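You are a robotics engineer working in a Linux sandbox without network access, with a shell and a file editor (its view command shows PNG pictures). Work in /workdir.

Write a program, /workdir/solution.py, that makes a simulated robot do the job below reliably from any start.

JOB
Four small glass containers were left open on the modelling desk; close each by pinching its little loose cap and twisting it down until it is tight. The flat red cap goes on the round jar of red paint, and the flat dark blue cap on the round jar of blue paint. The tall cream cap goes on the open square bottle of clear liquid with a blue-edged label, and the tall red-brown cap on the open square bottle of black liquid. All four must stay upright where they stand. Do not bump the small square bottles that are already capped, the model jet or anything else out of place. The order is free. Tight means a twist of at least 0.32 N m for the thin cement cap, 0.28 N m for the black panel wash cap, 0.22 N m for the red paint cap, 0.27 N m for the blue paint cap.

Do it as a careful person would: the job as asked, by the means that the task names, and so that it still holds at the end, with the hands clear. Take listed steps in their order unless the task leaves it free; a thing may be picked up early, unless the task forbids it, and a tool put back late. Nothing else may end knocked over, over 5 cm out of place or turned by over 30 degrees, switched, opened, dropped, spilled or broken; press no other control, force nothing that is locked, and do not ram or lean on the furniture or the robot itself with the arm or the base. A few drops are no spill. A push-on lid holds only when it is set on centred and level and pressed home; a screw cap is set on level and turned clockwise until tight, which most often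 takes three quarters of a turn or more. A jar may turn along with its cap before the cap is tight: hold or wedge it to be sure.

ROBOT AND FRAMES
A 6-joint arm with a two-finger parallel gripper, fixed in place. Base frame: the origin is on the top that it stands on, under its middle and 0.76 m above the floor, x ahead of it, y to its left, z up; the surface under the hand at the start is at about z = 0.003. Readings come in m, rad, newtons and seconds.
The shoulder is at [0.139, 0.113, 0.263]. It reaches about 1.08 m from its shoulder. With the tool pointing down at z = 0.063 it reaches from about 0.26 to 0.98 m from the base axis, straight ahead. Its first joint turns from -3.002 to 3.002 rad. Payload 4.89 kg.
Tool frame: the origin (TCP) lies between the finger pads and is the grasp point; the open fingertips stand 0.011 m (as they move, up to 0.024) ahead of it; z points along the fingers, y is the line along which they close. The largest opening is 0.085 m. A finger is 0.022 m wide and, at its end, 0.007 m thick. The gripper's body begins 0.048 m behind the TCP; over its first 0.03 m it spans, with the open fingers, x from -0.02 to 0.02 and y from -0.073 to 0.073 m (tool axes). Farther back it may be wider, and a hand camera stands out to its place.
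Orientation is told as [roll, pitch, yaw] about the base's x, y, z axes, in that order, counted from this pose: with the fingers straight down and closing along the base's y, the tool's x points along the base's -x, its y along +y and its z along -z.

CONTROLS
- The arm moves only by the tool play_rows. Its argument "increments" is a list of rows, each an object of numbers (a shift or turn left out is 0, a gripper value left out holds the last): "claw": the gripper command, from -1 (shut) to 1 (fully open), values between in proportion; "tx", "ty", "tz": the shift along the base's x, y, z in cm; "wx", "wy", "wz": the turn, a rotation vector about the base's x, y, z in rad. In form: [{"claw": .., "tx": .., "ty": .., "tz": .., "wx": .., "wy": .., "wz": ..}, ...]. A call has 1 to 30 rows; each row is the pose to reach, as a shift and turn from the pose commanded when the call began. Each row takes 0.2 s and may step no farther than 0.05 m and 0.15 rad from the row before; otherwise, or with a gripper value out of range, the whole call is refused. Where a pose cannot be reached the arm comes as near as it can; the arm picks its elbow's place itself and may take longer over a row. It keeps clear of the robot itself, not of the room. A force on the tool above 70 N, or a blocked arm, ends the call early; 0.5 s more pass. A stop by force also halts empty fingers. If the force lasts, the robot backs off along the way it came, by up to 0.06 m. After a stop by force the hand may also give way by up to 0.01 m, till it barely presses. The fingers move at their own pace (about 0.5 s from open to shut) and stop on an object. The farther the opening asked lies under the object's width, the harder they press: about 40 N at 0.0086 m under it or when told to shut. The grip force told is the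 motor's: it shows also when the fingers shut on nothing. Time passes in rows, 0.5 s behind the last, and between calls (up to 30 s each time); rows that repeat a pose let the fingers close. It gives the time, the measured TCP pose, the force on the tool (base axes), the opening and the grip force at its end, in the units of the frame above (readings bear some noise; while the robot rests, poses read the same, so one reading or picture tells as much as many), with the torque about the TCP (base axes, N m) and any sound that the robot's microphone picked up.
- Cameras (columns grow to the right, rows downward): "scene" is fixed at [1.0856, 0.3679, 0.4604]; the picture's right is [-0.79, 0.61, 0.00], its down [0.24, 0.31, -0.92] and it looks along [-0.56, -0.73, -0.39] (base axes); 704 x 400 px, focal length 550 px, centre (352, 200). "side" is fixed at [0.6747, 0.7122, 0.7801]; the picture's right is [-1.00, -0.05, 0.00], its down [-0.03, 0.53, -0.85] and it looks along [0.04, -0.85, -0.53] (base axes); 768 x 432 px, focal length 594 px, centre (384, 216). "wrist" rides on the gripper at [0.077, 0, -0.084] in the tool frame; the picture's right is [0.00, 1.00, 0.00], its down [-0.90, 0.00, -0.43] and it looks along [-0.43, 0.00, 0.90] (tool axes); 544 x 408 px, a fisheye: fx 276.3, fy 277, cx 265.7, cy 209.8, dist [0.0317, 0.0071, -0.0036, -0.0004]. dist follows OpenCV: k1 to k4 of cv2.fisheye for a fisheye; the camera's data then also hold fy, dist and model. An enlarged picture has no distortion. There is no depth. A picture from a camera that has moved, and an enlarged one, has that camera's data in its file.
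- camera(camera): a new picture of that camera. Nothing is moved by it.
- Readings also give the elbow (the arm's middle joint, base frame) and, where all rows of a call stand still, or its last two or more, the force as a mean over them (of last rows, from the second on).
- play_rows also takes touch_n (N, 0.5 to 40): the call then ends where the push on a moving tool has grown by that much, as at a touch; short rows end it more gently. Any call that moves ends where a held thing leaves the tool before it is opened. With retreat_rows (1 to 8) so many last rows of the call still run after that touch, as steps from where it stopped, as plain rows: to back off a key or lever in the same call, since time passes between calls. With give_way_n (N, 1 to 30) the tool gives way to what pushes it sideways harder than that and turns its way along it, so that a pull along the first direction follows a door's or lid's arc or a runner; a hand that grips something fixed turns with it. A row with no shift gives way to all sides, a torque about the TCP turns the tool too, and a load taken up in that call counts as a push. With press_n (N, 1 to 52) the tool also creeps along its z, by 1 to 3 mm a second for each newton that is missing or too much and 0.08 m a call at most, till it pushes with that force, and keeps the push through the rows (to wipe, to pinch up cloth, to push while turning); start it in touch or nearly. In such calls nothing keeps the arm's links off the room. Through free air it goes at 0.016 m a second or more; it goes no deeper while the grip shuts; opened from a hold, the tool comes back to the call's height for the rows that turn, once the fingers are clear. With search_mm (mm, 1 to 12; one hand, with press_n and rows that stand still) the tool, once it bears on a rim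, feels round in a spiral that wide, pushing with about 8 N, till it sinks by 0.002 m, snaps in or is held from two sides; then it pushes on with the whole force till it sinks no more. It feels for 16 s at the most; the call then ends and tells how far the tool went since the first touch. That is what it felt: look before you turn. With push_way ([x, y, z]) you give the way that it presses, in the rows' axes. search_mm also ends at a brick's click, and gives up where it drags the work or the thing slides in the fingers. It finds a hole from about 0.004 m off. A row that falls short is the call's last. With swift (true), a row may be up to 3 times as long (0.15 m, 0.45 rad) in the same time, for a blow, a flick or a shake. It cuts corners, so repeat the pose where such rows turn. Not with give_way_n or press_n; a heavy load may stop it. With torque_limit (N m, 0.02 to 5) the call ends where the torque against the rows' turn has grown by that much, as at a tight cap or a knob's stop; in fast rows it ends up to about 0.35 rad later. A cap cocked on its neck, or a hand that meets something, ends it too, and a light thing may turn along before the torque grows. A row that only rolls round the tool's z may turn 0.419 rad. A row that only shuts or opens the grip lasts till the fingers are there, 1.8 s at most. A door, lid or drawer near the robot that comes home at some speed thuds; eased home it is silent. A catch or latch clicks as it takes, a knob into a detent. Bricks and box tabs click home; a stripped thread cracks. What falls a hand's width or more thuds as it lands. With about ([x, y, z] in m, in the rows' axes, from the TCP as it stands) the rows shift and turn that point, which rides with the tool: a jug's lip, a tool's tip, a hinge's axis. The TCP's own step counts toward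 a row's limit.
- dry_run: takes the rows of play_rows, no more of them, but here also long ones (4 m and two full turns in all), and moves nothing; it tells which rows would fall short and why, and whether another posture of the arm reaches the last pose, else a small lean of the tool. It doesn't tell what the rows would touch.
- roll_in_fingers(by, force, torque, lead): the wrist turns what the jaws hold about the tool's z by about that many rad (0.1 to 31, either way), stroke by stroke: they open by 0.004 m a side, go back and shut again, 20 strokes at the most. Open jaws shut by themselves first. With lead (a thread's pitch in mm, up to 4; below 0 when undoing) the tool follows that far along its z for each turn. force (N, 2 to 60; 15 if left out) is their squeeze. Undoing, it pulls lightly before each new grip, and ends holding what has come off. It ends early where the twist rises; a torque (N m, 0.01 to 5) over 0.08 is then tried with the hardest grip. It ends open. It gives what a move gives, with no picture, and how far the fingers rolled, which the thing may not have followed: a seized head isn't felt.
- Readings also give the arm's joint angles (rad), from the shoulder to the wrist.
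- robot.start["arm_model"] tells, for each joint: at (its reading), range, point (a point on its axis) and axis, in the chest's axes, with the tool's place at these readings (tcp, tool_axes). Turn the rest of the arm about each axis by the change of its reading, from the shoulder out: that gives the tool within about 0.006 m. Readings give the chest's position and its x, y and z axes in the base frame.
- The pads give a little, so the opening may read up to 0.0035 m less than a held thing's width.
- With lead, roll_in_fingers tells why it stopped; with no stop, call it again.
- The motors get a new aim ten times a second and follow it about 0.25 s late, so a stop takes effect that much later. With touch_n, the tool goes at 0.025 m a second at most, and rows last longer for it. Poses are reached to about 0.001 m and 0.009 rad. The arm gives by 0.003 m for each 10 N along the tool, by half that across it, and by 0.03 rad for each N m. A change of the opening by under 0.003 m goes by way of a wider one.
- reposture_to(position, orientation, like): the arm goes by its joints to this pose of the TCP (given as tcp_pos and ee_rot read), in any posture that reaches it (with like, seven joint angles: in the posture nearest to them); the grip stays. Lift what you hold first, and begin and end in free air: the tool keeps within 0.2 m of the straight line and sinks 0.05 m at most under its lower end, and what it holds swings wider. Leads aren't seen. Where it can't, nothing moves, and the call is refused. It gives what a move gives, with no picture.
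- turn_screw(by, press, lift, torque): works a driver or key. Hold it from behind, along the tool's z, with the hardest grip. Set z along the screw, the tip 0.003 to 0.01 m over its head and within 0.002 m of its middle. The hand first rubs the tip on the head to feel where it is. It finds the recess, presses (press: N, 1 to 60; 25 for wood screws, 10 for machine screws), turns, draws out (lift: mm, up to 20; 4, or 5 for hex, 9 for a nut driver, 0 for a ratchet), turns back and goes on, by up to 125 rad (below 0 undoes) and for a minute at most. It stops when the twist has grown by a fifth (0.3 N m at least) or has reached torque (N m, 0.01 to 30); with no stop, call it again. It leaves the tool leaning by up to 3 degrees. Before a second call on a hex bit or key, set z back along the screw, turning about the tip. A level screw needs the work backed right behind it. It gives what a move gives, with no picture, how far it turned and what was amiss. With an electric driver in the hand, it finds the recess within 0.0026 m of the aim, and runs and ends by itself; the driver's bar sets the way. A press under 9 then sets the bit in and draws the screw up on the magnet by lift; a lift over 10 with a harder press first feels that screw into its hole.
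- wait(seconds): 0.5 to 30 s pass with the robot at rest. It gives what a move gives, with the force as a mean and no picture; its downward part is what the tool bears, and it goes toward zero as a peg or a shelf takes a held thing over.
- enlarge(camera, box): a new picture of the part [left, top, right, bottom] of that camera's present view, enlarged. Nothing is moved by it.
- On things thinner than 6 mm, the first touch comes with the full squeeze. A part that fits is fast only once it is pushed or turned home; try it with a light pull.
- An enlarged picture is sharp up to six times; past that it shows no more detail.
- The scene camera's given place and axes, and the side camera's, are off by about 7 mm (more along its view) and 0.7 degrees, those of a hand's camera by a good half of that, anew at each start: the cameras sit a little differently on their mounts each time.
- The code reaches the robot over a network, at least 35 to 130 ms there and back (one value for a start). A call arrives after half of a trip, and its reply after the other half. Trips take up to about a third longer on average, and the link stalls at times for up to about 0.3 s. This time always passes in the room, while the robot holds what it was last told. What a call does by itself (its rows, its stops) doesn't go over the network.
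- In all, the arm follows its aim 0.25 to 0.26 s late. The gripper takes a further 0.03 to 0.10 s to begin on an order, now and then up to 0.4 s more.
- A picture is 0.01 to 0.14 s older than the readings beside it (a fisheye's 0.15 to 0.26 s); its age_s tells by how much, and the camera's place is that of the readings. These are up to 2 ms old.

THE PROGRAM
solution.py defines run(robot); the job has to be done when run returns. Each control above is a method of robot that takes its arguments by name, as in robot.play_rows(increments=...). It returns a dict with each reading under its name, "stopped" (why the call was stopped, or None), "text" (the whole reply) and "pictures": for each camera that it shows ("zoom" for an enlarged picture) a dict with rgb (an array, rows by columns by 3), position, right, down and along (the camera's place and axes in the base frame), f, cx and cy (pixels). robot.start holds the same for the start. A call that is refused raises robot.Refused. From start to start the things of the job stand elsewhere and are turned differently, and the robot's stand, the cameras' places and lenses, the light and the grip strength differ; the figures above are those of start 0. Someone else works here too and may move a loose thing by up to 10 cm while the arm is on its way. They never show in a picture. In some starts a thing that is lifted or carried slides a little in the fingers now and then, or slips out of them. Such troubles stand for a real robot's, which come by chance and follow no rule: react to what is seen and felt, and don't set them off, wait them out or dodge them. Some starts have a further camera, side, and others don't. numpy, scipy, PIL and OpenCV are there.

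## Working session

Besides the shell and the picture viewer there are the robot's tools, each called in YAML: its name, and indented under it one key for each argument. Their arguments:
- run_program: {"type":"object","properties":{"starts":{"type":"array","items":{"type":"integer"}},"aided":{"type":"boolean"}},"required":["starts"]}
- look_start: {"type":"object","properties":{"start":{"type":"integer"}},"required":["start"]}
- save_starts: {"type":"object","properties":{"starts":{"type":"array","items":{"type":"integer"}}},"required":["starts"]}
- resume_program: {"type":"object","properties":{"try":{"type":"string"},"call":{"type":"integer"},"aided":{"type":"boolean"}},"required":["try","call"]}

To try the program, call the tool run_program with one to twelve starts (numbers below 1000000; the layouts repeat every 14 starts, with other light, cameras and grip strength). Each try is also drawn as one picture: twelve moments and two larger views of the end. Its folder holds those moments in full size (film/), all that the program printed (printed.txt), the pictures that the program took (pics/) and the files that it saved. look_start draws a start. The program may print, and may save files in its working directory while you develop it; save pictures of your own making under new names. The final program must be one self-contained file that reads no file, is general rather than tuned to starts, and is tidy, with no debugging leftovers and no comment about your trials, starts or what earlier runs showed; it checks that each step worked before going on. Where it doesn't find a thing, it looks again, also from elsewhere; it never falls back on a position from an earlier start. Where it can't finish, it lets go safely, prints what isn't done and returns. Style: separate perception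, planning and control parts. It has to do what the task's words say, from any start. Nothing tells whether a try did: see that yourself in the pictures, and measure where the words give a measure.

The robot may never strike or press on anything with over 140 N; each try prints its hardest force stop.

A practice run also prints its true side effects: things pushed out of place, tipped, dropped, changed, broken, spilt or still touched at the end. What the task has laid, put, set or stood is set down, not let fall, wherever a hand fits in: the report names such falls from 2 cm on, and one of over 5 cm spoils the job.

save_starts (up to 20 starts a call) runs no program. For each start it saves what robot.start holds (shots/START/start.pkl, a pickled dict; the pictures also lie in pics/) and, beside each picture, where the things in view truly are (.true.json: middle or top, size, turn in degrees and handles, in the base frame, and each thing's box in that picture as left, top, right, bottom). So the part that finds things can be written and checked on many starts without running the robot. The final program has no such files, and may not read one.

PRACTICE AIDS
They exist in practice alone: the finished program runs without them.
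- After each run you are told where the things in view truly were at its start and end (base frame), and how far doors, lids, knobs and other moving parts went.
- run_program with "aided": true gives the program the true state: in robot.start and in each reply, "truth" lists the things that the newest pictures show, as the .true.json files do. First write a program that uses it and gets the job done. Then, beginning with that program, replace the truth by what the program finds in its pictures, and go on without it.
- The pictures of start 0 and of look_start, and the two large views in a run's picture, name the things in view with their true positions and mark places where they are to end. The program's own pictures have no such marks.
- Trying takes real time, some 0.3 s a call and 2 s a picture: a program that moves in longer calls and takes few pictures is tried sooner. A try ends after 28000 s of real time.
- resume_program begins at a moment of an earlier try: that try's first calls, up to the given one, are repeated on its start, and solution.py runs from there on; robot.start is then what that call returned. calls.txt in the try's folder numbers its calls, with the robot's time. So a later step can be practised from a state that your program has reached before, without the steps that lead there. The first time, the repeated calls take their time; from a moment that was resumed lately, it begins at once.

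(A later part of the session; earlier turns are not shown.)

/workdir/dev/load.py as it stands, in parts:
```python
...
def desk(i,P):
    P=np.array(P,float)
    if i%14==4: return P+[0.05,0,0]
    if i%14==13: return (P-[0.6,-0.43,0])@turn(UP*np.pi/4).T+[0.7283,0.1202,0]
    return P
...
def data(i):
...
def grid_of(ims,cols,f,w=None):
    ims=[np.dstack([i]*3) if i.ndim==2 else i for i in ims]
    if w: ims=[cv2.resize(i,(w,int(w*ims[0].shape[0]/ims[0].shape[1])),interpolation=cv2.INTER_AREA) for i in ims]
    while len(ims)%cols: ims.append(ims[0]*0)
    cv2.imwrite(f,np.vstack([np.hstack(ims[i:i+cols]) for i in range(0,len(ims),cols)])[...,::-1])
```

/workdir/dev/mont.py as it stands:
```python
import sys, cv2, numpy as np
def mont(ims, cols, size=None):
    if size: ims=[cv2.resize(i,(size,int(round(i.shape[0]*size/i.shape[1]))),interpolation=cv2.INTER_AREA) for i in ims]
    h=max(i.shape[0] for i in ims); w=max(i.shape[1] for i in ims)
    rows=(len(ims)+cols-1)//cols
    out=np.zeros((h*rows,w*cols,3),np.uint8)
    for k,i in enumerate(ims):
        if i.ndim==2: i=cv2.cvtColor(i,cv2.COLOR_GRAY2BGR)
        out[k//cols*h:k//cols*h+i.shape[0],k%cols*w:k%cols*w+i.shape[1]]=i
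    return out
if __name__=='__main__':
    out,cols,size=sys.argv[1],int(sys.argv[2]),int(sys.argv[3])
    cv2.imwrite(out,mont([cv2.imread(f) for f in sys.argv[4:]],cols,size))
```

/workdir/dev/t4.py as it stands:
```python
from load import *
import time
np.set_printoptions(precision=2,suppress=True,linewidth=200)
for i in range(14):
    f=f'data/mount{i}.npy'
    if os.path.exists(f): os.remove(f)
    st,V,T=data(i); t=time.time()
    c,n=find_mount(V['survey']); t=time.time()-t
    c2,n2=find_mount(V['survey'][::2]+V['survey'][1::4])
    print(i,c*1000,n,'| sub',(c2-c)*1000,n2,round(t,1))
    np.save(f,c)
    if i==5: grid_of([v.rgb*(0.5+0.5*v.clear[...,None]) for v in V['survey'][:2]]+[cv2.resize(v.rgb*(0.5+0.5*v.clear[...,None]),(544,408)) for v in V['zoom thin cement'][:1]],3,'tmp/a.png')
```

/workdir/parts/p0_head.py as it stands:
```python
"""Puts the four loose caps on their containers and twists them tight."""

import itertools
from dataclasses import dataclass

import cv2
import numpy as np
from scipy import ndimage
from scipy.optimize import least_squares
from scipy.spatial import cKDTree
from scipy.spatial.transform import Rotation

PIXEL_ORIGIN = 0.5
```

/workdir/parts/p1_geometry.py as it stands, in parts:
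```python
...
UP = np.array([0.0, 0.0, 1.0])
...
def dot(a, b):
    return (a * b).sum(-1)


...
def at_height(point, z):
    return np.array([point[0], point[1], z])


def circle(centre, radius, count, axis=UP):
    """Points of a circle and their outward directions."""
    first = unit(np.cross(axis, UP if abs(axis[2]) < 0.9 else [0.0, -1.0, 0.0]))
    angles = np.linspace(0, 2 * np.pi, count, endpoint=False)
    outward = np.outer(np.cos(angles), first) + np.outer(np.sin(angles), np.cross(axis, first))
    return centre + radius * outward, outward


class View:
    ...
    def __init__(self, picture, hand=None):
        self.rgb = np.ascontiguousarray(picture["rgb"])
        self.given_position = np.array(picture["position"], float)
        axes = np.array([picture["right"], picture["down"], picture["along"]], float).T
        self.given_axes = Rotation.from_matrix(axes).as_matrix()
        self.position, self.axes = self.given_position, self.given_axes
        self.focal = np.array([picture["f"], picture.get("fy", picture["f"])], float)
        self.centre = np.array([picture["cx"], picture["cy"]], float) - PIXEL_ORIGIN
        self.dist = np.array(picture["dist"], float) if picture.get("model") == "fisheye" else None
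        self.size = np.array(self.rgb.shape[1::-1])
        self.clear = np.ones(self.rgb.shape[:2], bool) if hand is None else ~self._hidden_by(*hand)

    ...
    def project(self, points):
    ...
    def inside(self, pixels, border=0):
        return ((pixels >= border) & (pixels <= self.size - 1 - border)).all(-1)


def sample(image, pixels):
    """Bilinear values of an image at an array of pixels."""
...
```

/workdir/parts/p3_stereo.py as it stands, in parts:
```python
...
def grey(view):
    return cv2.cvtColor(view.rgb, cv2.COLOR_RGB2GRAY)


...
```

View /workdir/tmp/a.png

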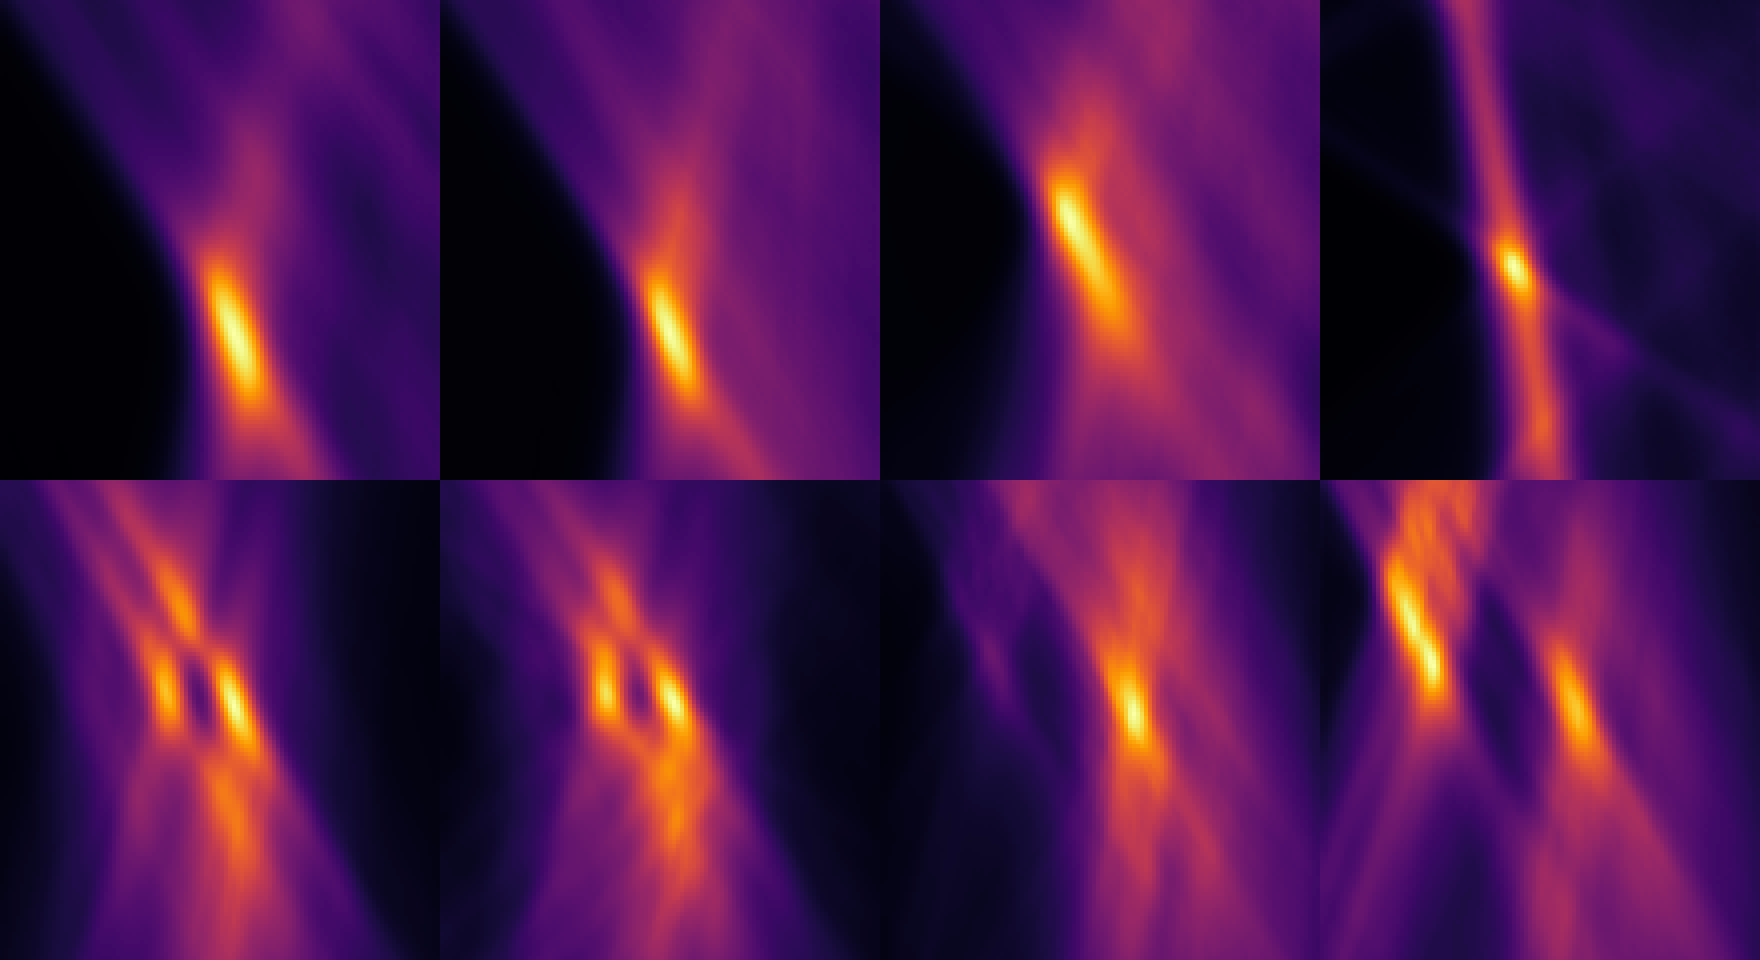

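```bash
cd /workdir && cat > parts/p4_things.py <<'E'


# ======================================================================================
# Perception of the things of the job: round outlines at known heights, told apart by colour
# ======================================================================================


def level_grid(middle, half, cell):
    steps = np.arange(-int(half / cell), int(half / cell) + 1) * cell
    return middle + np.stack(np.meshgrid(steps, steps, [0.0]), -1)[:, :, 0]


def edge_field(view, grid, contrast):
    """Edges of the view on a level grid, as two maps of doubled direction, and a map of where it sees the grid."""
    coarse = np.ix_(*[np.linspace(0, size - 1, 41).round().astype(int) for size in grid.shape[:2]])
    pixels = view.project(grid)
    steep = view.position[2] - grid[..., 2] > 0.72 * np.linalg.norm(view.position - grid, axis=-1)
    seen = view.inside(pixels, 2) & steep & (sample(view.clear.astype(np.float32), pixels) > 0.99)
    image = np.log(sample(cv2.GaussianBlur(view.rgb.astype(np.float32), (0, 0), 0.6), pixels) + 20)
    dx, dy = cv2.Sobel(image, -1, 1, 0, scale=1 / 8), cv2.Sobel(image, -1, 0, 1, scale=1 / 8)
    strength = np.sqrt((dx * dx + dy * dy).sum(-1))
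    weight = seen / (strength * (strength + contrast) + 1e-9)
    return np.dstack([(dx * dx - dy * dy).sum(-1) * weight, (2 * dx * dy).sum(-1) * weight, seen]).astype(np.float32)


def ring_match(field, radius):
    """At each cell, the sum of the edges along a ring of this radius (in cells), and how much of it is seen."""
    x, y = np.meshgrid(*[np.arange(-int(radius) - 3, int(radius) + 4)] * 2)
    ring = np.exp(-0.5 * ((np.hypot(x, y) - radius) / 0.8) ** 2)
    ring, angle = ring / ring.sum(), 2 * np.arctan2(y, x)
    cosine, sine, seen = (cv2.filter2D(field[..., k], -1, ring * part, borderType=cv2.BORDER_CONSTANT)
                          for k, part in enumerate((np.cos(angle), np.sin(angle), 1.0)))
    return cosine + sine, seen
E
cat > dev/t6.py <<'E'
from load import *
import time
np.set_printoptions(precision=2,suppress=True,linewidth=200)
i=int(sys.argv[1]); st,V,T=data(i)
mid=desk(i,[0.72,-0.28,0]); ims=[]
for z,r in ((0.018,0.0155),(0.0285,0.0135),(0.032,0.0156),(0.0305,0.0167)):
    t=time.time(); g=level_grid(mid+z*UP,0.34,0.001)
    F=sum(edge_field(v,g,0.04) for v in V['survey'])
    s,n=ring_match(F,r/0.001); s=s/(n+0.7)
    print(time.time()-t)
    pk=np.argwhere((s==ndimage.maximum_filter(s,15))&(s>0.1)); pk=pk[np.argsort(-s[tuple(pk.T)])][:10]
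    im=cv2.applyColorMap((np.clip(s/0.6,0,1)*255).astype(np.uint8),cv2.COLORMAP_INFERNO)[:,:,::-1].copy()
    im=(0.6*im+np.clip(np.hypot(F[...,0],F[...,1])/(F[...,2]+0.7),0,1)[...,None]*100).astype(np.uint8)
    for p in pk:
        P=g[tuple(p)]; nm=min(T,key=lambda k:np.linalg.norm(np.array(T[k]['centre'][:2])-P[:2]))
        print('  ',z,r,round(float(s[tuple(p)]),2),round(float(n[tuple(p)]),1),nm,(P[:2]-T[nm]['centre'][:2])*1000)
    ims.append(im[::-1])
grid_of(ims,2,'tmp/a.png')
E
python dev/t6.py 1
```

```text
1.4219706058502197
   0.018 0.0155 0.62 7.0 blue paint cap [ 0. -1.]
   0.018 0.0155 0.52 3.8 red paint cap [ 1. -1.]
   0.018 0.0155 0.5 5.0 thin cement cap [ 1. -3.]
   0.018 0.0155 0.49 4.8 blue paint jar [ 2. -3.]
   0.018 0.0155 0.38 9.0 red paint jar [-1. -0.]
   0.018 0.0155 0.34 6.8 black panel wash cap [-1. -0.]
   0.018 0.0155 0.33 6.4 black oil tube [ 1. -7.]
   0.018 0.0155 0.32 6.9 black panel wash [ 5. -6.]
   0.018 0.0155 0.32 2.0 red beaker [-2. 14.]
   0.018 0.0155 0.31 5.8 white oil tube [-3.  8.]
1.3885600566864014
   0.0285 0.0135 0.7 5.0 thin cement cap [0. 1.]
   0.0285 0.0135 0.62 4.7 blue paint jar [1. 0.]
   0.0285 0.0135 0.61 6.6 black panel wash cap [ 0. -0.]
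   0.0285 0.0135 0.5 8.5 red paint jar [-2. -1.]
   0.0285 0.0135 0.43 6.8 black panel wash [ 3. -1.]
   0.0285 0.0135 0.35 3.5 red paint cap [ 2. -4.]
   0.0285 0.0135 0.32 4.9 decal softener cap [ 2. -7.]
   0.0285 0.0135 0.31 6.6 thin cement [ 3. -0.]
   0.0285 0.0135 0.3 2.0 red beaker [-7. 18.]
   0.0285 0.0135 0.29 7.0 blue paint cap [-4. -3.]
1.3965096473693848
   0.032 0.0156 0.65 4.7 blue paint jar [ 0. -1.]
   0.032 0.0156 0.57 8.2 red paint jar [-0. -1.]
   0.032 0.0156 0.5 6.6 black panel wash [ 0. -1.]
   0.032 0.0156 0.48 5.0 thin cement cap [0. 3.]
   0.032 0.0156 0.39 6.3 black panel wash cap [0. 1.]
   0.032 0.0156 0.34 6.5 thin cement [ 0. -1.]
   0.032 0.0156 0.34 4.8 decal softener cap [ 3. -7.]
   0.032 0.0156 0.33 2.0 red beaker [-8. 16.]
   0.032 0.0156 0.31 5.7 quick cement cap [-3. -7.]
   0.032 0.0156 0.28 5.3 paint stirrer [-13. -20.]
1.4351239204406738
   0.0305 0.0167 0.56 6.6 black panel wash [ 0. -1.]
   0.0305 0.0167 0.55 4.7 blue paint jar [ 0. -1.]
   0.0305 0.0167 0.49 8.3 red paint jar [-0. -1.]
   0.0305 0.0167 0.44 5.0 thin cement cap [0. 5.]
   0.0305 0.0167 0.38 6.5 thin cement [ 0. -1.]
   0.0305 0.0167 0.36 6.4 grey panel wash [ 0. -1.]
   0.0305 0.0167 0.35 6.1 black panel wash cap [2. 3.]
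   0.0305 0.0167 0.34 2.0 red beaker [-8. 15.]
   0.0305 0.0167 0.31 4.8 decal softener cap [ 3. -9.]
   0.0305 0.0167 0.28 5.0 decal softener cap [-1.  1.]
```

View /workdir/tmp/a.png

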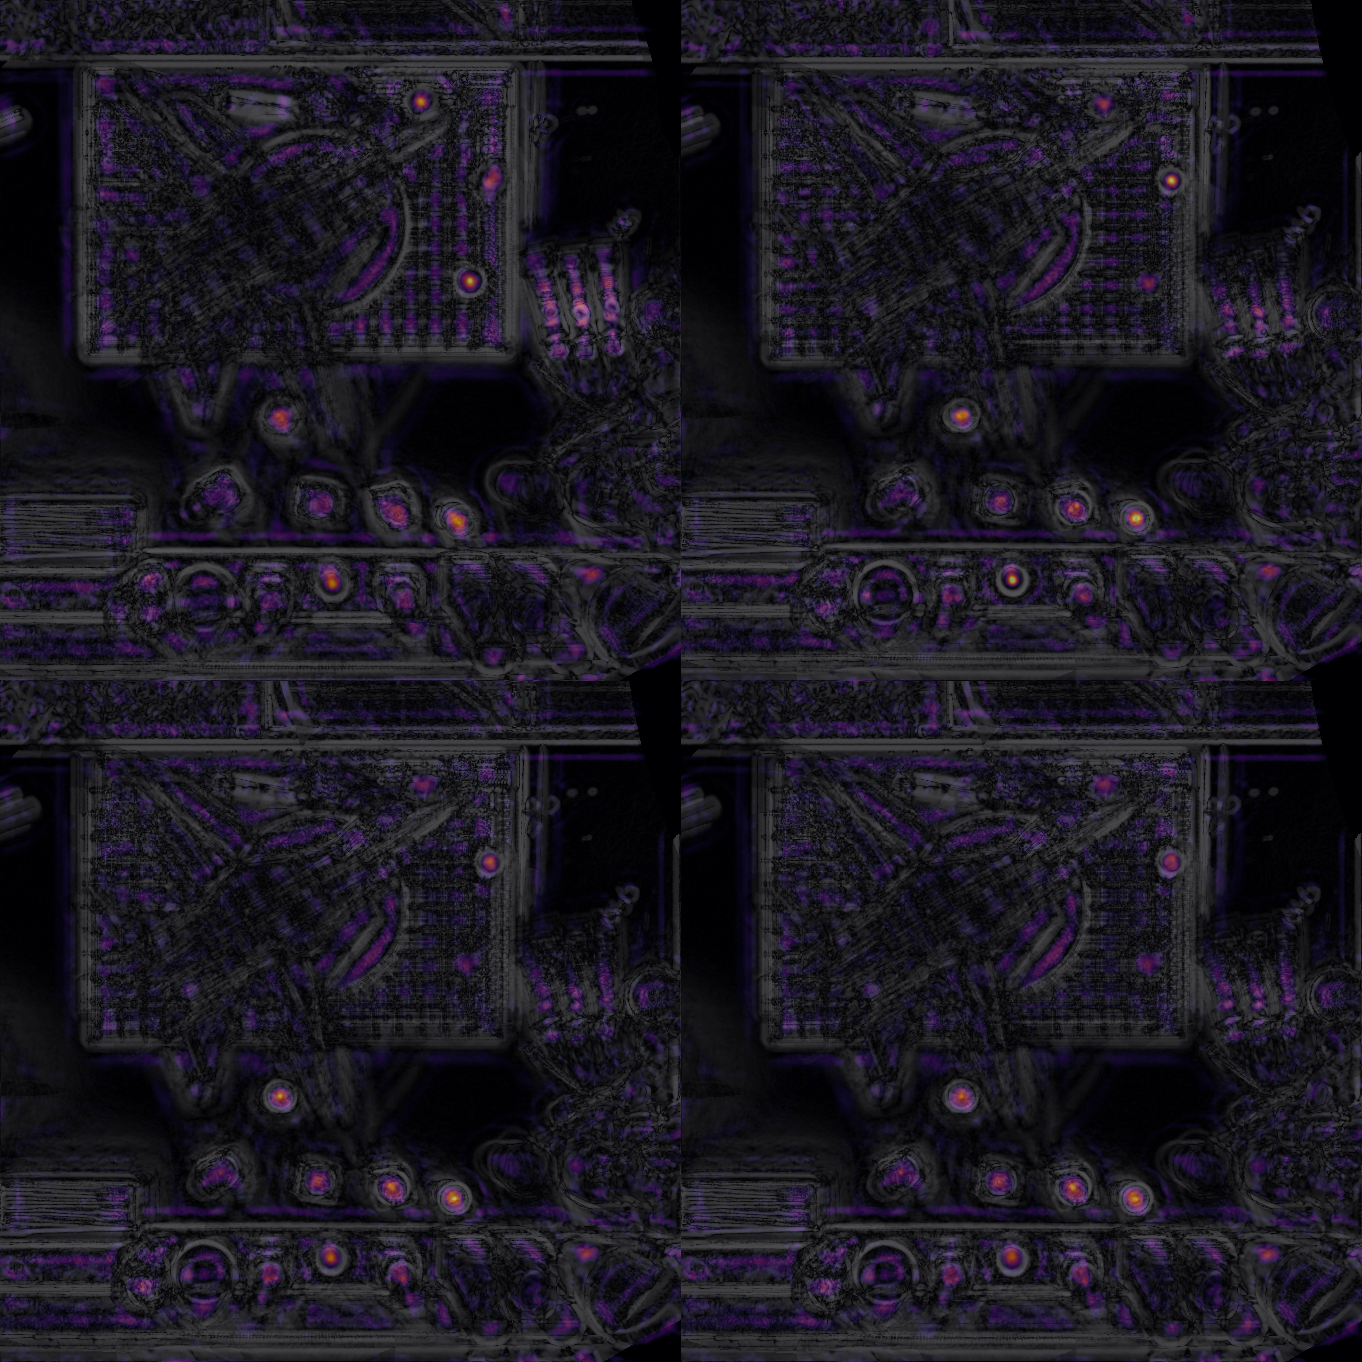

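```bash
cd /workdir && cat > dev/t7.py <<'E'
from load import *
import time
np.set_printoptions(precision=2,suppress=True,linewidth=200)
R={'red paint cap':[(0.018,0.0155)],'blue paint cap':[(0.018,0.0155)],'black panel wash cap':[(0.031,0.0135)],'thin cement cap':[(0.026,0.0135)],
'red paint jar':[(0.032,0.0156),(0.033,0.0122)],'blue paint jar':[(0.032,0.0156),(0.033,0.0122)],'thin cement':[(0.0305,0.0167)],'black panel wash':[(0.0305,0.0167),(0.0365,0.0096)]}
cell=0.0003
def peak(s):
    k=np.unravel_index(s[1:-1,1:-1].argmax(),s[1:-1,1:-1].shape); a,b=k[0]+1,k[1]+1
    f=lambda l,m,r:0.5*(l-r)/(l-2*m+r)
    return (np.array([b+f(*s[a,b-1:b+2]),a+f(*s[a-1:a+2,b])])-s.shape[0]//2)*cell,s[a,b]
E={n:[] for n in R}; C={n:[] for n in R}
for i in range(14):
    st,V,T=data(i); line=''
    for n in R:
        c=np.array(T[n]['centre'])*[1,1,0]; S=[]
        for v in V['zoom '+n]:
            S.append(np.mean([ring_match(edge_field(v,level_grid(c+z*UP,0.035,cell),0.03),r/cell)[0] for z,r in R[n]],0))
            e,_=peak(S[-1]); C[n].append((v.axes[:2,:2].T@e)*1000)
        e,sc=peak(np.mean(S,0)); E[n].append(e*1000); line+=f'{e*1000} {sc:.2f} '
    print(i,line,np.median(np.vstack([C[n][-4:] for n in R]),0))
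for n in R: print(n,np.mean(E[n],0),np.std(E[n],0),'cam',np.median(C[n],0),np.std(C[n],0))
E
python dev/t7.py
```

```text
0 [-0.44 -1.39] 0.84 [-0.18 -1.11] 0.75 [-0.17 -0.82] 0.72 [ 0.37 -0.35] 0.86 [-0.07 -0.87] 0.76 [-0.06 -0.87] 0.79 [-0.11 -0.91] 0.60 [-0.04 -0.99] 0.71  [0.24 0.12]
1 [-0.34 -1.14] 0.83 [-0.01 -1.03] 0.73 [-0.28 -0.64] 0.73 [ 0.3  -0.21] 0.85 [-0.17 -0.84] 0.77 [-0.28 -0.84] 0.78 [-0.03 -0.79] 0.65 [-0.1  -0.87] 0.73  [0.37 0.23]
2 [-0.93 -0.7 ] 0.85 [-0.54 -0.72] 0.75 [-0.61 -0.46] 0.74 [-0.15  0.05] 0.87 [-0.59 -0.55] 0.78 [-0.79 -0.57] 0.77 [-0.91 -0.52] 0.63 [-0.68 -0.62] 0.73  [ 0.35 -0.13]
3 [-0.76 -0.81] 0.82 [-0.41 -0.73] 0.74 [-0.31 -0.56] 0.72 [ 0.13 -0.19] 0.79 [-0.25 -0.52] 0.73 [-0.35 -0.5 ] 0.72 [-0.43 -0.56] 0.61 [-0.39 -0.64] 0.69  [0.4  0.41]
4 [ 0.4  -0.11] 0.83 [0.63 0.  ] 0.76 [0.54 0.21] 0.75 [0.94 0.63] 0.86 [0.67 0.25] 0.78 [0.65 0.25] 0.79 [0.59 0.35] 0.70 [ 0.64 -0.06] 0.69  [-0.03  0.28]
5 [ 0.39 -0.46] 0.83 [ 0.35 -0.48] 0.73 [0.38 0.06] 0.71 [0.69 0.42] 0.82 [ 0.3  -0.29] 0.74 [ 0.11 -0.36] 0.76 [ 0.27 -0.18] 0.62 [ 0.28 -0.22] 0.72  [0.32 0.16]
6 [0.15 0.65] 0.84 [0.3  0.85] 0.75 [0.37 1.04] 0.75 [0.72 1.46] 0.85 [0.36 0.95] 0.78 [0.42 1.01] 0.78 [0.26 1.18] 0.64 [0.51 0.93] 0.72  [0.26 0.15]
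7 [ 1.   -0.33] 0.84 [ 1.16 -0.37] 0.76 [ 0.98 -0.13] 0.74 [1.53 0.35] 0.88 [ 1.02 -0.26] 0.79 [ 1.1  -0.16] 0.78 [ 1.01 -0.16] 0.62 [ 1.1  -0.42] 0.71  [ 0.23 -0.03]
8 [0.14 0.33] 0.82 [0.25 0.4 ] 0.74 [0.15 0.83] 0.71 [0.93 1.14] 0.84 [0.21 0.51] 0.75 [0.08 0.34] 0.73 [0.17 0.16] 0.65 [0.3  0.36] 0.69  [ 0.49 -0.03]
9 [ 0.54 -0.6 ] 0.85 [ 0.55 -0.55] 0.76 [ 0.77 -0.24] 0.75 [0.95 0.16] 0.87 [ 0.65 -0.44] 0.78 [ 0.65 -0.12] 0.77 [ 0.58 -0.18] 0.68 [ 0.64 -0.44] 0.73  [-0.04  0.11]
10 [0.19 0.21] 0.77 [0.34 0.16] 0.69 [0.07 0.45] 0.69 [0.43 0.67] 0.73 [-0.1   0.18] 0.69 [-0.02  0.24] 0.68 [ 0.24 -0.04] 0.56 [0.13 0.19] 0.63  [0.77 0.04]
11 [-1.11 -0.81] 0.83 [-0.98 -0.63] 0.74 [-1.06 -0.61] 0.70 [-0.73  0.01] 0.83 [-0.99 -0.41] 0.77 [-1.2  -0.57] 0.78 [-1.12 -0.4 ] 0.65 [-1.09 -0.61] 0.72  [ 0.5  -0.01]
12 [-0.46  0.14] 0.82 [-0.52  0.07] 0.73 [-0.59  0.67] 0.70 [-0.08  0.95] 0.70 [-0.78  0.3 ] 0.74 [-0.58  0.27] 0.75 [-0.49  0.43] 0.61 [-0.57  0.31] 0.71  [0.42 0.14]
13 [0.84 0.09] 0.83 [0.53 0.43] 0.73 [0.6 0.5] 0.73 [ 0.14 -0.23] 0.86 [ 0.36 -0.5 ] 0.77 [ 0.53 -0.08] 0.74 [ 0.99 -0.13] 0.61 [0.68 0.  ] 0.71  [ 0.37 -0.06]
red paint cap [-0.03 -0.35] [0.63 0.57] cam [0.41 0.11] [0.71 0.61]
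blue paint cap [ 0.11 -0.26] [0.55 0.57] cam [ 0.42 -0.26] [0.61 0.55]
black panel wash cap [0.06 0.02] [0.57 0.58] cam [0.35 0.3 ] [0.65 0.61]
thin cement cap [0.44 0.35] [0.55 0.54] cam [0.39 0.25] [0.78 0.56]
red paint jar [ 0.04 -0.18] [0.56 0.51] cam [0.37 0.06] [0.58 0.54]
blue paint jar [ 0.02 -0.14] [0.6  0.51] cam [ 0.47 -0.04] [0.63 0.54]
thin cement [ 0.07 -0.12] [0.62 0.52] cam [0.45 0.06] [0.65 0.5 ]
black panel wash [ 0.1  -0.22] [0.59 0.52] cam [0.35 0.08] [0.66 0.54]
```

```bash
cd /workdir && python - <<'E'
s=open('parts/p1_geometry.py').read()
s=s.replace('''        self.centre = np.array([picture["cx"], picture["cy"]], float) - PIXEL_ORIGIN
        self.dist = np.array(picture["dist"], float) if picture.get("model") == "fisheye" else None
''','''        self.dist = np.array(picture["dist"], float) if picture.get("model") == "fisheye" else None
        self.centre = np.array([picture["cx"], picture["cy"]], float) - (0.5 if self.dist is None else 0.0)
''')
open('parts/p1_geometry.py','w').write(s)
E
sed -i '/PIXEL_ORIGIN/d' parts/p0_head.py; python dev/t4.py 2>/dev/null; python dev/t7.py | cut -c1-20,150-250 ; python dev/t7.py | tail -8; cat runs/018_start0/pics/*zoom.json | head -c 900
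```

```text
0 [-2.16  2.19 -0.83 -6.03  0.05  0.52] 1353 | sub [-0.08 -0.43 -0.01 -1.23  0.03  0.51] 691 2.5
1 [-1.31 -0.77 -4.95  1.51 -1.39 -0.74] 771 | sub [ 0.07 -0.22  0.1  -0.44 -0.33  0.34] 368 2.7
2 [ 1.69  2.52  5.17 -6.64 -4.44 -0.22] 1025 | sub [-0.13 -0.4   0.15 -1.24  0.15 -0.13] 468 2.7
3 [-0.32  2.58 -3.13  6.33  1.53 -3.  ] 637 | sub [-0.59 -0.37 -0.1  -0.86  0.41  1.71] 275 2.9
4 [-2.49  3.1   1.47 -2.83  2.76  7.59] 740 | sub [-0.34 -0.47  0.1  -1.23  0.64  0.65] 350 2.7
5 [ 2.43  2.69  1.37 -7.78 -0.24 -3.92] 1189 | sub [-0.08 -0.51  0.39 -1.02  0.19  0.58] 603 2.5
6 [-0.19  3.9   5.48 -5.13 -7.52 12.05] 599 | sub [-0.2  -0.17 -0.29 -0.56  0.51  0.81] 293 2.6
7 [-2.03  2.34 -0.42  2.23 -0.05 -8.94] 1071 | sub [-0.29 -0.19  0.23 -0.4   0.68  0.43] 502 2.8
8 [ 0.18  1.05 -1.99 -7.19  1.12  2.6 ] 1076 | sub [-0.17  0.03 -0.59 -0.53  0.46  0.32] 532 2.8
9 [-2.57  7.1   4.16  0.57 -2.54 -3.85] 915 | sub [ 0.04 -0.37  0.   -0.91 -0.77  0.23] 433 2.7
10 [ 6.34 -1.28 -3.56 -1.3   3.01 -4.49] 539 | sub [-0.53 -0.34 -0.02 -0.94  0.57  1.41] 244 2.6
11 [-0.06 -0.58 -0.65 -0.5   1.72 -1.56] 992 | sub [ 0.03 -0.37  0.52 -0.2  -0.83  0.77] 486 2.5
12 [ 1.82 -1.85  1.77 -2.02 -5.35 -1.9 ] 707 | sub [ 0.04 -0.67  0.82 -1.01 -0.28  0.98] 352 2.5
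13 [-1.22  2.22 -2.61  7.87  1.02 -1.82] 861 | sub [-0.07 -0.16  0.02 -0.76  0.05 -0.6 ] 420 2.6
0 [-0.51 -1.34] 0.820.66  [0.68 0.57]
1 [-0.31 -0.89] 0.770.61  [0.83 0.66]
2 [-0.83 -0.62] 0.810.64  [0.78 0.29]
3 [-0.43 -0.67] 0.7450  [0.84 0.79]
4 [0.62 0.09] 0.76 [68]
5 [ 0.55 -0.23] 0.75[0.73 0.57]
6 [0.31 0.9 ] 0.78 []
7 [ 1.1  -0.33] 0.80  [0.67 0.39]
8 [0.21 0.49] 0.75 [0.4 ]
9 [ 0.62 -0.48] 0.8166  [0.34 0.52]
10 [0.87 0.2 ] 0.67  [1.17 0.49]
11 [-1.05 -0.62] 0.7 0.63  [0.94 0.42]
12 [-0.25  0.5 ] 0.7 0.53  [0.86 0.54]
13 [0.77 0.34] 0.77 81 0.32]
red paint cap [ 0.12
blue paint cap [ 0.0
black panel wash cap
thin cement cap [0.3
red paint jar [-0.  
blue paint jar [-0.1
thin cement [0.03 0.
black panel wash [-0
red paint cap [ 0.12 -0.19] [0.65 0.6 ] cam [0.87 0.58] [0.71 0.62]
blue paint cap [ 0.01 -0.14] [0.54 0.55] cam [0.85 0.17] [0.62 0.56]
black panel wash cap [0.02 0.07] [0.59 0.62] cam [0.76 0.73] [0.65 0.61]
thin cement cap [0.31 0.37] [0.61 0.64] cam [0.81 0.66] [0.77 0.58]
red paint jar [-0.   -0.15] [0.61 0.6 ] cam [0.79 0.5 ] [0.58 0.54]
blue paint jar [-0.1  -0.22] [0.73 0.56] cam [0.9  0.37] [0.63 0.54]
thin cement [0.03 0.24] [0.87 0.77] cam [0.88 0.49] [0.65 0.5 ]
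black panel wash [-0.   -0.16] [0.61 0.52] cam [0.79 0.49] [0.65 0.54]
{"position": [0.7735, -0.0126, 0.238], "right": [0.7024, 0.7118, -0.0004], "down": [0.6423, -0.6336, 0.4313], "along": [0.3067, -0.3032, -0.9022], "f": 651.1, "cx": 277.0, "cy": 491.9, "age_s": 0.23}{"position": [0.7754, -0.0645, 0.2103], "right": [-0.7144, 0.6998, 0.0027], "down": [0.6339, 0.6454, 0.4261], "along": [0.2965, 0.3061, -0.9047], "f": 552.8, "cx": 277.8, "cy": 463.3, "age_s": 0.23}{"position": [0.8238, -0.0671, 0.2097], "right": [-0.7116, -0.7026, -0.0071], "down": [-0.6355, 0.6394, 0.4328], "along": [-0.2995, 0.3125, -0.9014], "f": 550.0, "cx": 270.9, "cy": 462.0, "age_s": 0.219}{"position": [0.8298, -0.0129, 0.2395], "right": [0.7033, -0.7109, 0.0027], "down": [-0.6422, -0.6337, 0.4313], "along": [-0.3049, -0.3051, -0.9021], "f": 659.0, "cx": 278.5, "cy": 484.8, "age_s": 0.229}{"position": [0.8455, -0.0954, 0.2237], "right": [0.7055, 0.7087, 0.0007], "down": [0.6392, -0.63
```

```bash
cd /workdir && python - <<'E'
s=open('parts/p1_geometry.py').read()
s=s.replace("(0.5 if self.dist is None else 0.0)","0.5")
open('parts/p1_geometry.py','w').write(s)
E
python dev/t4.py >/dev/null 2>&1
cat > dev/t8.py <<'E'
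from load import *
np.set_printoptions(precision=2,suppress=True,linewidth=200)
import matplotlib; matplotlib.use('Agg'); import matplotlib.pyplot as plt
Z={'red paint cap':(0.018,0.0155),'blue paint cap':(0.018,0.0155),'black panel wash cap':(0.031,0.0135),'thin cement cap':(0.026,0.0135),
'red paint jar':(0.032,0.0156),'blue paint jar':(0.032,0.0156),'thin cement':(0.0305,0.0167),'black panel wash':(0.0305,0.0167),'grey panel wash':(0.0305,0.0167)}
rows=[]
for i in range(14):
    st,V,T=data(i); row=[]
    for n,(z,r) in Z.items():
        g=level_grid(at_height(T[n]['centre'],z),0.03,0.001); P=[]
        for v in V['survey']:
            seen=edge_field(v,g,0.04)[...,2]
            if seen[15:-15,15:-15].mean()>0.9: P.append(sample(v.rgb,v.project(g)))
        row.append(cv2.resize(np.median(P,0).astype(np.uint8),None,fx=2,fy=2))
    rows+=row
grid_of(rows,9,'tmp/a.png')
E
python -c "import matplotlib" 2>/dev/null || sed -i '/matplotlib/d' dev/t8.py; python dev/t8.py
```

```text
(no output)
```

View /workdir/tmp/a.png

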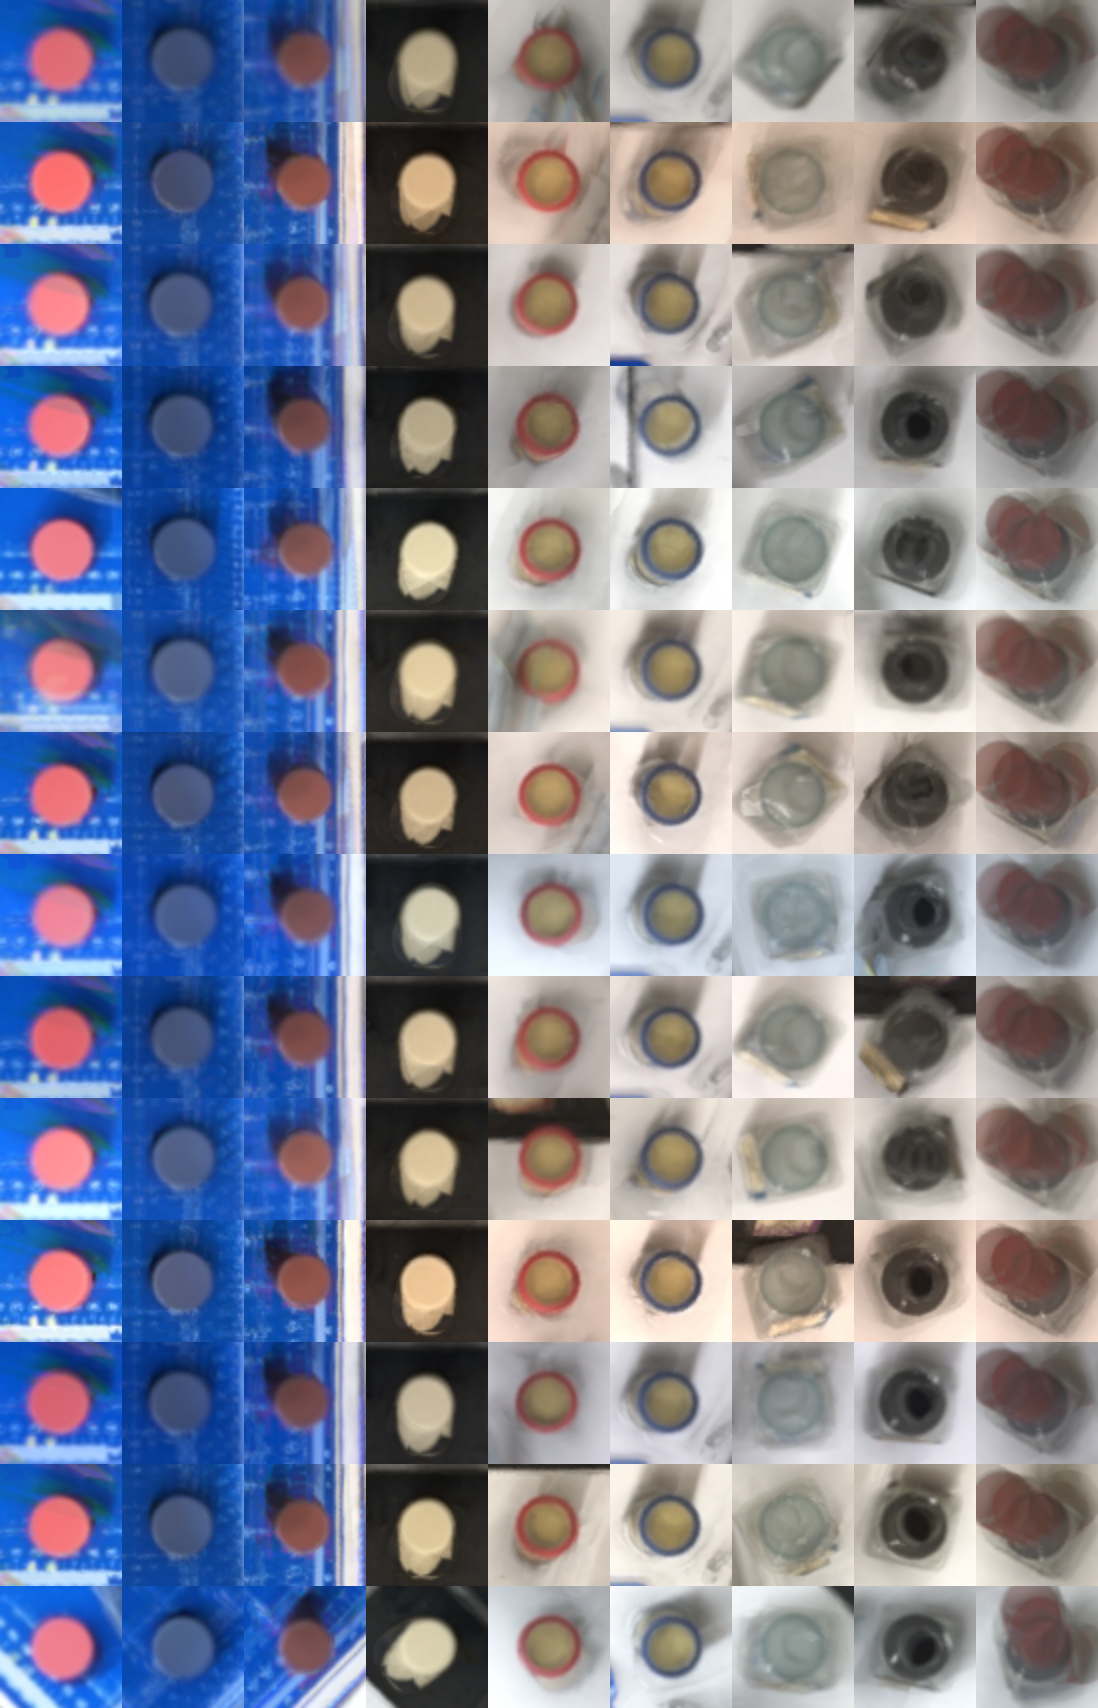

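```bash
cd /workdir && cat > parts/p4_things.py <<'E'


# ======================================================================================
# Perception of the things of the job: round outlines at known heights, told apart by colour
# ======================================================================================


@dataclass(frozen=True)
class Kind:
    """What a thing looks like from above. Heights count from what it stands on."""
    name: str
    radius: float
    height: float
    rings: tuple
    middle_tint: tuple
    rim_tint: tuple


def level_grid(middle, half, cell):
    steps = np.arange(-int(half / cell), int(half / cell) + 1) * cell
    return middle + np.stack(np.meshgrid(steps, steps, [0.0]), -1)[:, :, 0]


def seen_from_above(view, points):
    """The pixels of the points, and whether the view shows them steeply from above."""
    pixels, toward = view.project(points), view.position - points
    steep = toward[..., 2] ** 2 > 0.5 * dot(toward, toward)
    return pixels, view.inside(pixels, 2) & steep & (sample(view.clear.astype(np.float32), pixels) > 0.99)


def edge_field(view, grid):
    """The view's edges on a level grid as two maps of their doubled direction, and a map of where it sees the grid."""
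    pixels, seen = seen_from_above(view, grid)
    image = np.log(sample(cv2.GaussianBlur(view.rgb.astype(np.float32), (0, 0), 0.6), pixels) + 20)
    dx, dy = cv2.Sobel(image, -1, 1, 0, scale=1 / 8), cv2.Sobel(image, -1, 0, 1, scale=1 / 8)
    strength = np.sqrt((dx * dx + dy * dy).sum(-1))
    weight = seen / (strength * (strength + 0.03) + 1e-9)
    return np.dstack([(dx * dx - dy * dy).sum(-1) * weight, (2 * dx * dy).sum(-1) * weight, seen]).astype(np.float32)


def ring_match(field, radius):
    """At each cell, how well the edges follow a ring of this radius (in cells) around it."""
    x, y = np.meshgrid(*[np.arange(-int(radius) - 3, int(radius) + 4)] * 2)
    ring = np.exp(-0.5 * ((np.hypot(x, y) - radius) / 0.8) ** 2)
    ring, angle = ring / ring.sum(), 2 * np.arctan2(y, x)
    cosine, sine, seen = (cv2.filter2D(field[..., k], -1, ring * part, borderType=cv2.BORDER_CONSTANT)
                          for k, part in enumerate((np.cos(angle), np.sin(angle), 1.0)))
    return (cosine + sine) / np.hypot(seen, 0.7)


def white_of(views):
    """The colour that the white paper has in this light."""
    colours = np.vstack([view.rgb[view.clear][::7] for view in views]).astype(float)
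    colours = colours[(colours.max(1) < 245) & (colours.min(1) > 0.6 * colours.max(1))]
    return np.median(colours[colours.sum(1) > np.percentile(colours.sum(1), 65)], axis=0)


def tint(views, white, points):
    """Redness, blueness and lightness, against white, of what the views show at the points."""
    tints = []
    for view in views:
        pixels, seen = seen_from_above(view, points)
        if seen.mean() > 0.6:
            red, green, blue = np.log((np.median(sample(view.rgb, pixels[seen]), axis=0) + 8) / (white + 8))
            tints.append((red - green, blue - green, green))
    return np.median(tints, axis=0) if tints else np.full(3, np.inf)
E
cat > dev/t9.py <<'E'
from load import *
np.set_printoptions(precision=2,suppress=True,linewidth=220,sign=' ',floatmode='fixed')
Z={'red paint cap':(0.018,0.0155),'blue paint cap':(0.018,0.0155),'black panel wash cap':(0.031,0.0135),'thin cement cap':(0.026,0.0135),
'red paint jar':(0.032,0.0156),'blue paint jar':(0.032,0.0156),'thin cement':(0.0305,0.0167),'black panel wash':(0.0305,0.0167),'grey panel wash':(0.0305,0.0167)}
A={}
for i in range(14):
    st,V,T=data(i); w=white_of(V['survey']); print(w,end='')
    for n,(z,r) in Z.items():
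        c=at_height(T[n]['centre'],z)
        for tag,vs in (('S',V['survey']),('Z',V.get('zoom '+n))):
            if vs: A.setdefault((n,tag),[]).append(np.r_[tint(vs,w,np.vstack([circle(c,r*k,16)[0] for k in (0.25,0.5)])),tint(vs,w,circle(c,r*0.87,40)[0])])
print()
for k,a in A.items(): print(f'{k[0][:20]:20s}',k[1],np.mean(a,0),'lo',np.min(a,0)-np.mean(a,0),'hi',np.max(a,0)-np.mean(a,0))
E
python dev/t9.py
```

```text
[ 201.00  199.00  196.00][ 213.00  191.00  175.00][ 212.00  204.00  202.00][ 200.00  199.00  200.00][ 209.00  209.00  203.00][ 211.00  206.00  197.00][ 208.00  197.00  190.00][ 196.00  204.00  212.00][ 208.00  201.00  197.00][ 208.00  200.00  192.00][ 215.00  191.00  173.00][ 200.00  198.00  206.00][ 211.00  205.00  192.00][ 202.00  206.00  207.00]
red paint cap        S [ 0.49  0.08 -0.57  0.47  0.19 -0.55] lo [-0.32 -0.02 -0.13 -0.28 -0.05 -0.16] hi [ 0.11  0.02  0.19  0.20  0.04  0.15]
red paint cap        Z [ 0.88  0.10 -0.92  0.87  0.11 -0.91] lo [-0.03 -0.03 -0.15 -0.03 -0.02 -0.15] hi [ 0.02  0.03  0.12  0.04  0.03  0.13]
blue paint cap       S [-0.20  0.36 -0.81 -0.23  0.40 -0.79] lo [-0.03 -0.04 -0.15 -0.04 -0.04 -0.12] hi [ 0.02  0.04  0.12  0.05  0.04  0.13]
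blue paint cap       Z [-0.19  0.32 -0.90 -0.22  0.36 -0.88] lo [-0.02 -0.03 -0.15 -0.03 -0.03 -0.14] hi [ 0.02  0.03  0.15  0.03  0.02  0.15]
black panel wash cap S [ 0.39 -0.02 -0.85  0.28  0.16 -0.77] lo [-0.01 -0.03 -0.09 -0.04 -0.07 -0.11] hi [ 0.02  0.03  0.14  0.03  0.06  0.15]
black panel wash cap Z [ 0.33 -0.01 -0.92  0.35 -0.00 -0.96] lo [-0.02 -0.02 -0.20 -0.04 -0.03 -0.18] hi [ 0.02  0.03  0.15  0.02  0.04  0.16]
thin cement cap      S [ 0.07 -0.18 -0.05  0.06 -0.17 -0.06] lo [-0.01 -0.02 -0.12 -0.01 -0.02 -0.16] hi [ 0.01  0.02  0.09  0.01  0.02  0.13]
thin cement cap      Z [ 0.07 -0.18 -0.07  0.07 -0.18 -0.07] lo [-0.01 -0.02 -0.15 -0.01 -0.02 -0.14] hi [ 0.02  0.02  0.12  0.01  0.02  0.12]
red paint jar        S [ 0.12 -0.33 -0.39  0.51 -0.06 -0.84] lo [-0.01 -0.04 -0.18 -0.11 -0.06 -0.09] hi [ 0.01  0.02  0.13  0.14  0.06  0.18]
red paint jar        Z [ 0.12 -0.35 -0.45  0.78  0.04 -1.11] lo [-0.02 -0.03 -0.21 -0.13 -0.05 -0.23] hi [ 0.02  0.02  0.20  0.06  0.05  0.17]
blue paint jar       S [ 0.09 -0.31 -0.37 -0.05  0.15 -0.76] lo [-0.02 -0.03 -0.12 -0.04 -0.07 -0.14] hi [ 0.02  0.05  0.11  0.04  0.09  0.12]
blue paint jar       Z [ 0.10 -0.34 -0.51 -0.17  0.32 -0.99] lo [-0.01 -0.03 -0.18 -0.04 -0.10 -0.15] hi [ 0.03  0.02  0.21  0.05  0.05  0.14]
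thin cement          S [-0.04 -0.03 -0.33 -0.06 -0.03 -0.43] lo [-0.01 -0.02 -0.08 -0.01 -0.02 -0.07] hi [ 0.02  0.02  0.11  0.03  0.02  0.10]
thin cement          Z [-0.04 -0.03 -0.35 -0.09 -0.03 -0.49] lo [-0.01 -0.02 -0.37 -0.02 -0.02 -0.29] hi [ 0.02  0.02  0.16  0.02  0.03  0.13]
black panel wash     S [ 0.01 -0.02 -1.37  0.01 -0.03 -1.04] lo [-0.03 -0.03 -0.51 -0.02 -0.03 -0.11] hi [ 0.03  0.04  0.26  0.03  0.04  0.07]
black panel wash     Z [ 0.01  0.01 -2.23  0.00 -0.02 -1.27] lo [-0.03 -0.06 -0.32 -0.02 -0.03 -0.18] hi [ 0.03  0.04  0.35  0.02  0.03  0.13]
grey panel wash      S [ 0.28 -0.02 -1.05  0.16 -0.01 -0.97] lo [-0.02 -0.02 -0.11 -0.04 -0.02 -0.12] hi [ 0.02  0.02  0.11  0.04  0.02  0.09]
```

```bash
cd /workdir && cat >> parts/p3_stereo.py <<'E'


class Plumb:
    """The fine detail of a view, as a camera at the same spot would see it that points straight down."""

    WINDOW = (7, 7)

    def __init__(self, view, focal):
        self.position, self.focal = view.position, focal
        rays = view.rays(view.pixels()[::8, ::8][view.clear[::8, ::8]])
        spots = focal * rays[rays[:, 2] < -0.62, :2] / -rays[rays[:, 2] < -0.62, 2:]
        self.corner = np.floor(spots.min(0))
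        across = np.stack(np.meshgrid(*map(np.arange, self.corner, spots.max(0))), -1) / focal
        self.rays = np.dstack([across, -np.ones(across.shape[:2])])
        pixels = view.project(view.position + self.rays)
        seen = view.inside(pixels) & (sample(view.clear.astype(np.float32), pixels) > 0.99)
        self.seen = cv2.erode(seen.astype(np.float32), np.ones(self.WINDOW))
        blur = 0.6 * max(view.focal[0] / focal, 1.0)
        image = np.log(sample(cv2.GaussianBlur(grey(view).astype(np.float32), (0, 0), blur), pixels) + 25)
        detail = image - cv2.GaussianBlur(image, (0, 0), 2.0)
        self.detail = self.seen * detail / np.sqrt(cv2.blur(detail * detail, self.WINDOW) + 0.004 ** 2)
        slopes = [np.int16(1000 * cv2.Sobel(image, -1, *way, scale=1 / 8)) for way in ((1, 0), (0, 1))]
        self.edges = (cv2.Canny(*slopes, 10, 18, L2gradient=True) > 0) & (self.seen > 0)

    def likeness(self, other, z):
        """At each edge pixel, how well the other view agrees if it lies at height z, and whether that view sees it."""
        scale = (self.position[2] - z) / (other.position[2] - z)
        shift = self.focal * (self.position - other.position)[:2] / (other.position[2] - z)
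        warp = np.c_[scale * np.eye(2), scale * self.corner + shift - other.corner]
        detail, seen = (cv2.warpAffine(image, warp, self.detail.shape[::-1], flags=cv2.WARP_INVERSE_MAP | cv2.INTER_LINEAR)
                        for image in (other.detail, other.seen))
        return cv2.blur(detail * self.detail, self.WINDOW)[self.edges].clip(0, 1), seen[self.edges]

    def edge_points(self, others, highest):
        """Where the edges lie in space, as far as the other views agree on it beyond doubt."""
        base = np.median([np.linalg.norm(other.position - self.position) for other in others])
        nearness = np.arange(1 / (self.position[2] + 0.015), 1 / (self.position[2] - highest), 0.8 / (self.focal * base))
        scores = np.zeros((len(nearness), self.edges.sum()), np.float32)
        for level, z in enumerate(self.position[2] - 1 / nearness):
            alike, seen = np.sum([self.likeness(other, z) for other in others], axis=0)
            scores[level] = alike / np.maximum(seen + 0.3, 2.3)
        best = scores.argmax(0)
        rival = np.where(abs(np.arange(len(nearness))[:, None] - best) > 4, scores, 0).max(0)
        sure = (scores.max(0) > 0.45) & (scores.max(0) > rival + 0.06) & (best < len(nearness) - 1)
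        return self.position + self.rays[self.edges][sure] / nearness[best[sure], None]


def edge_cloud(views, focal, highest, tolerance, witnesses):
    """Points on the edges of things that so many further views find as well."""
    plumbs = [Plumb(view, focal) for view in views]
    clouds = []
    for plumb in plumbs:
        others = sorted(plumbs, key=lambda other: np.linalg.norm(other.position - plumb.position))[1:8]
        clouds.append(plumb.edge_points(others, highest))
    points = np.vstack(clouds)
    votes = sum(np.isfinite(cKDTree(cloud * [1, 1, 0.6]).query(points * [1, 1, 0.6], distance_upper_bound=tolerance)[0])
                for cloud in clouds)
    return points[votes > witnesses]
E
cat >> dev/load.py <<'E'
def topmap(P,mid,half,cell,zmax=0.2,dot=1):
    n=int(2*half/cell); im=np.zeros((n,n,3),np.uint8)
    P=P[np.argsort(P[:,2])]; ij=((P[:,:2]-mid[:2]+half)/cell).astype(int); ok=((ij>=0)&(ij<n)).all(1)
    col=cv2.applyColorMap((np.clip((P[:,2]+0.005)/zmax,0,1)*255).astype(np.uint8)[:,None],cv2.COLORMAP_TURBO)[:,0,::-1]
    for a in range(dot):
        for b in range(dot): im[(ij[ok,1]+a).clip(0,n-1),(ij[ok,0]+b).clip(0,n-1)]=col[ok]
    return np.ascontiguousarray(im[::-1])
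E
cat > dev/t10.py <<'E'
from load import *
import time
ims=[]
for i in map(int,sys.argv[1:]):
    st,V,T=data(i); t=time.time()
    P=edge_cloud(V['survey'],240,0.23,0.002,2); print(len(P),time.time()-t)
    ims.append(topmap(P,desk(i,[0.74,-0.27,0]),0.38,0.0008,dot=2))
grid_of(ims,2,'tmp/a.png')
E
python dev/t10.py 5 10
```

```text
100769 106.7968430519104
112229 103.85709881782532
```

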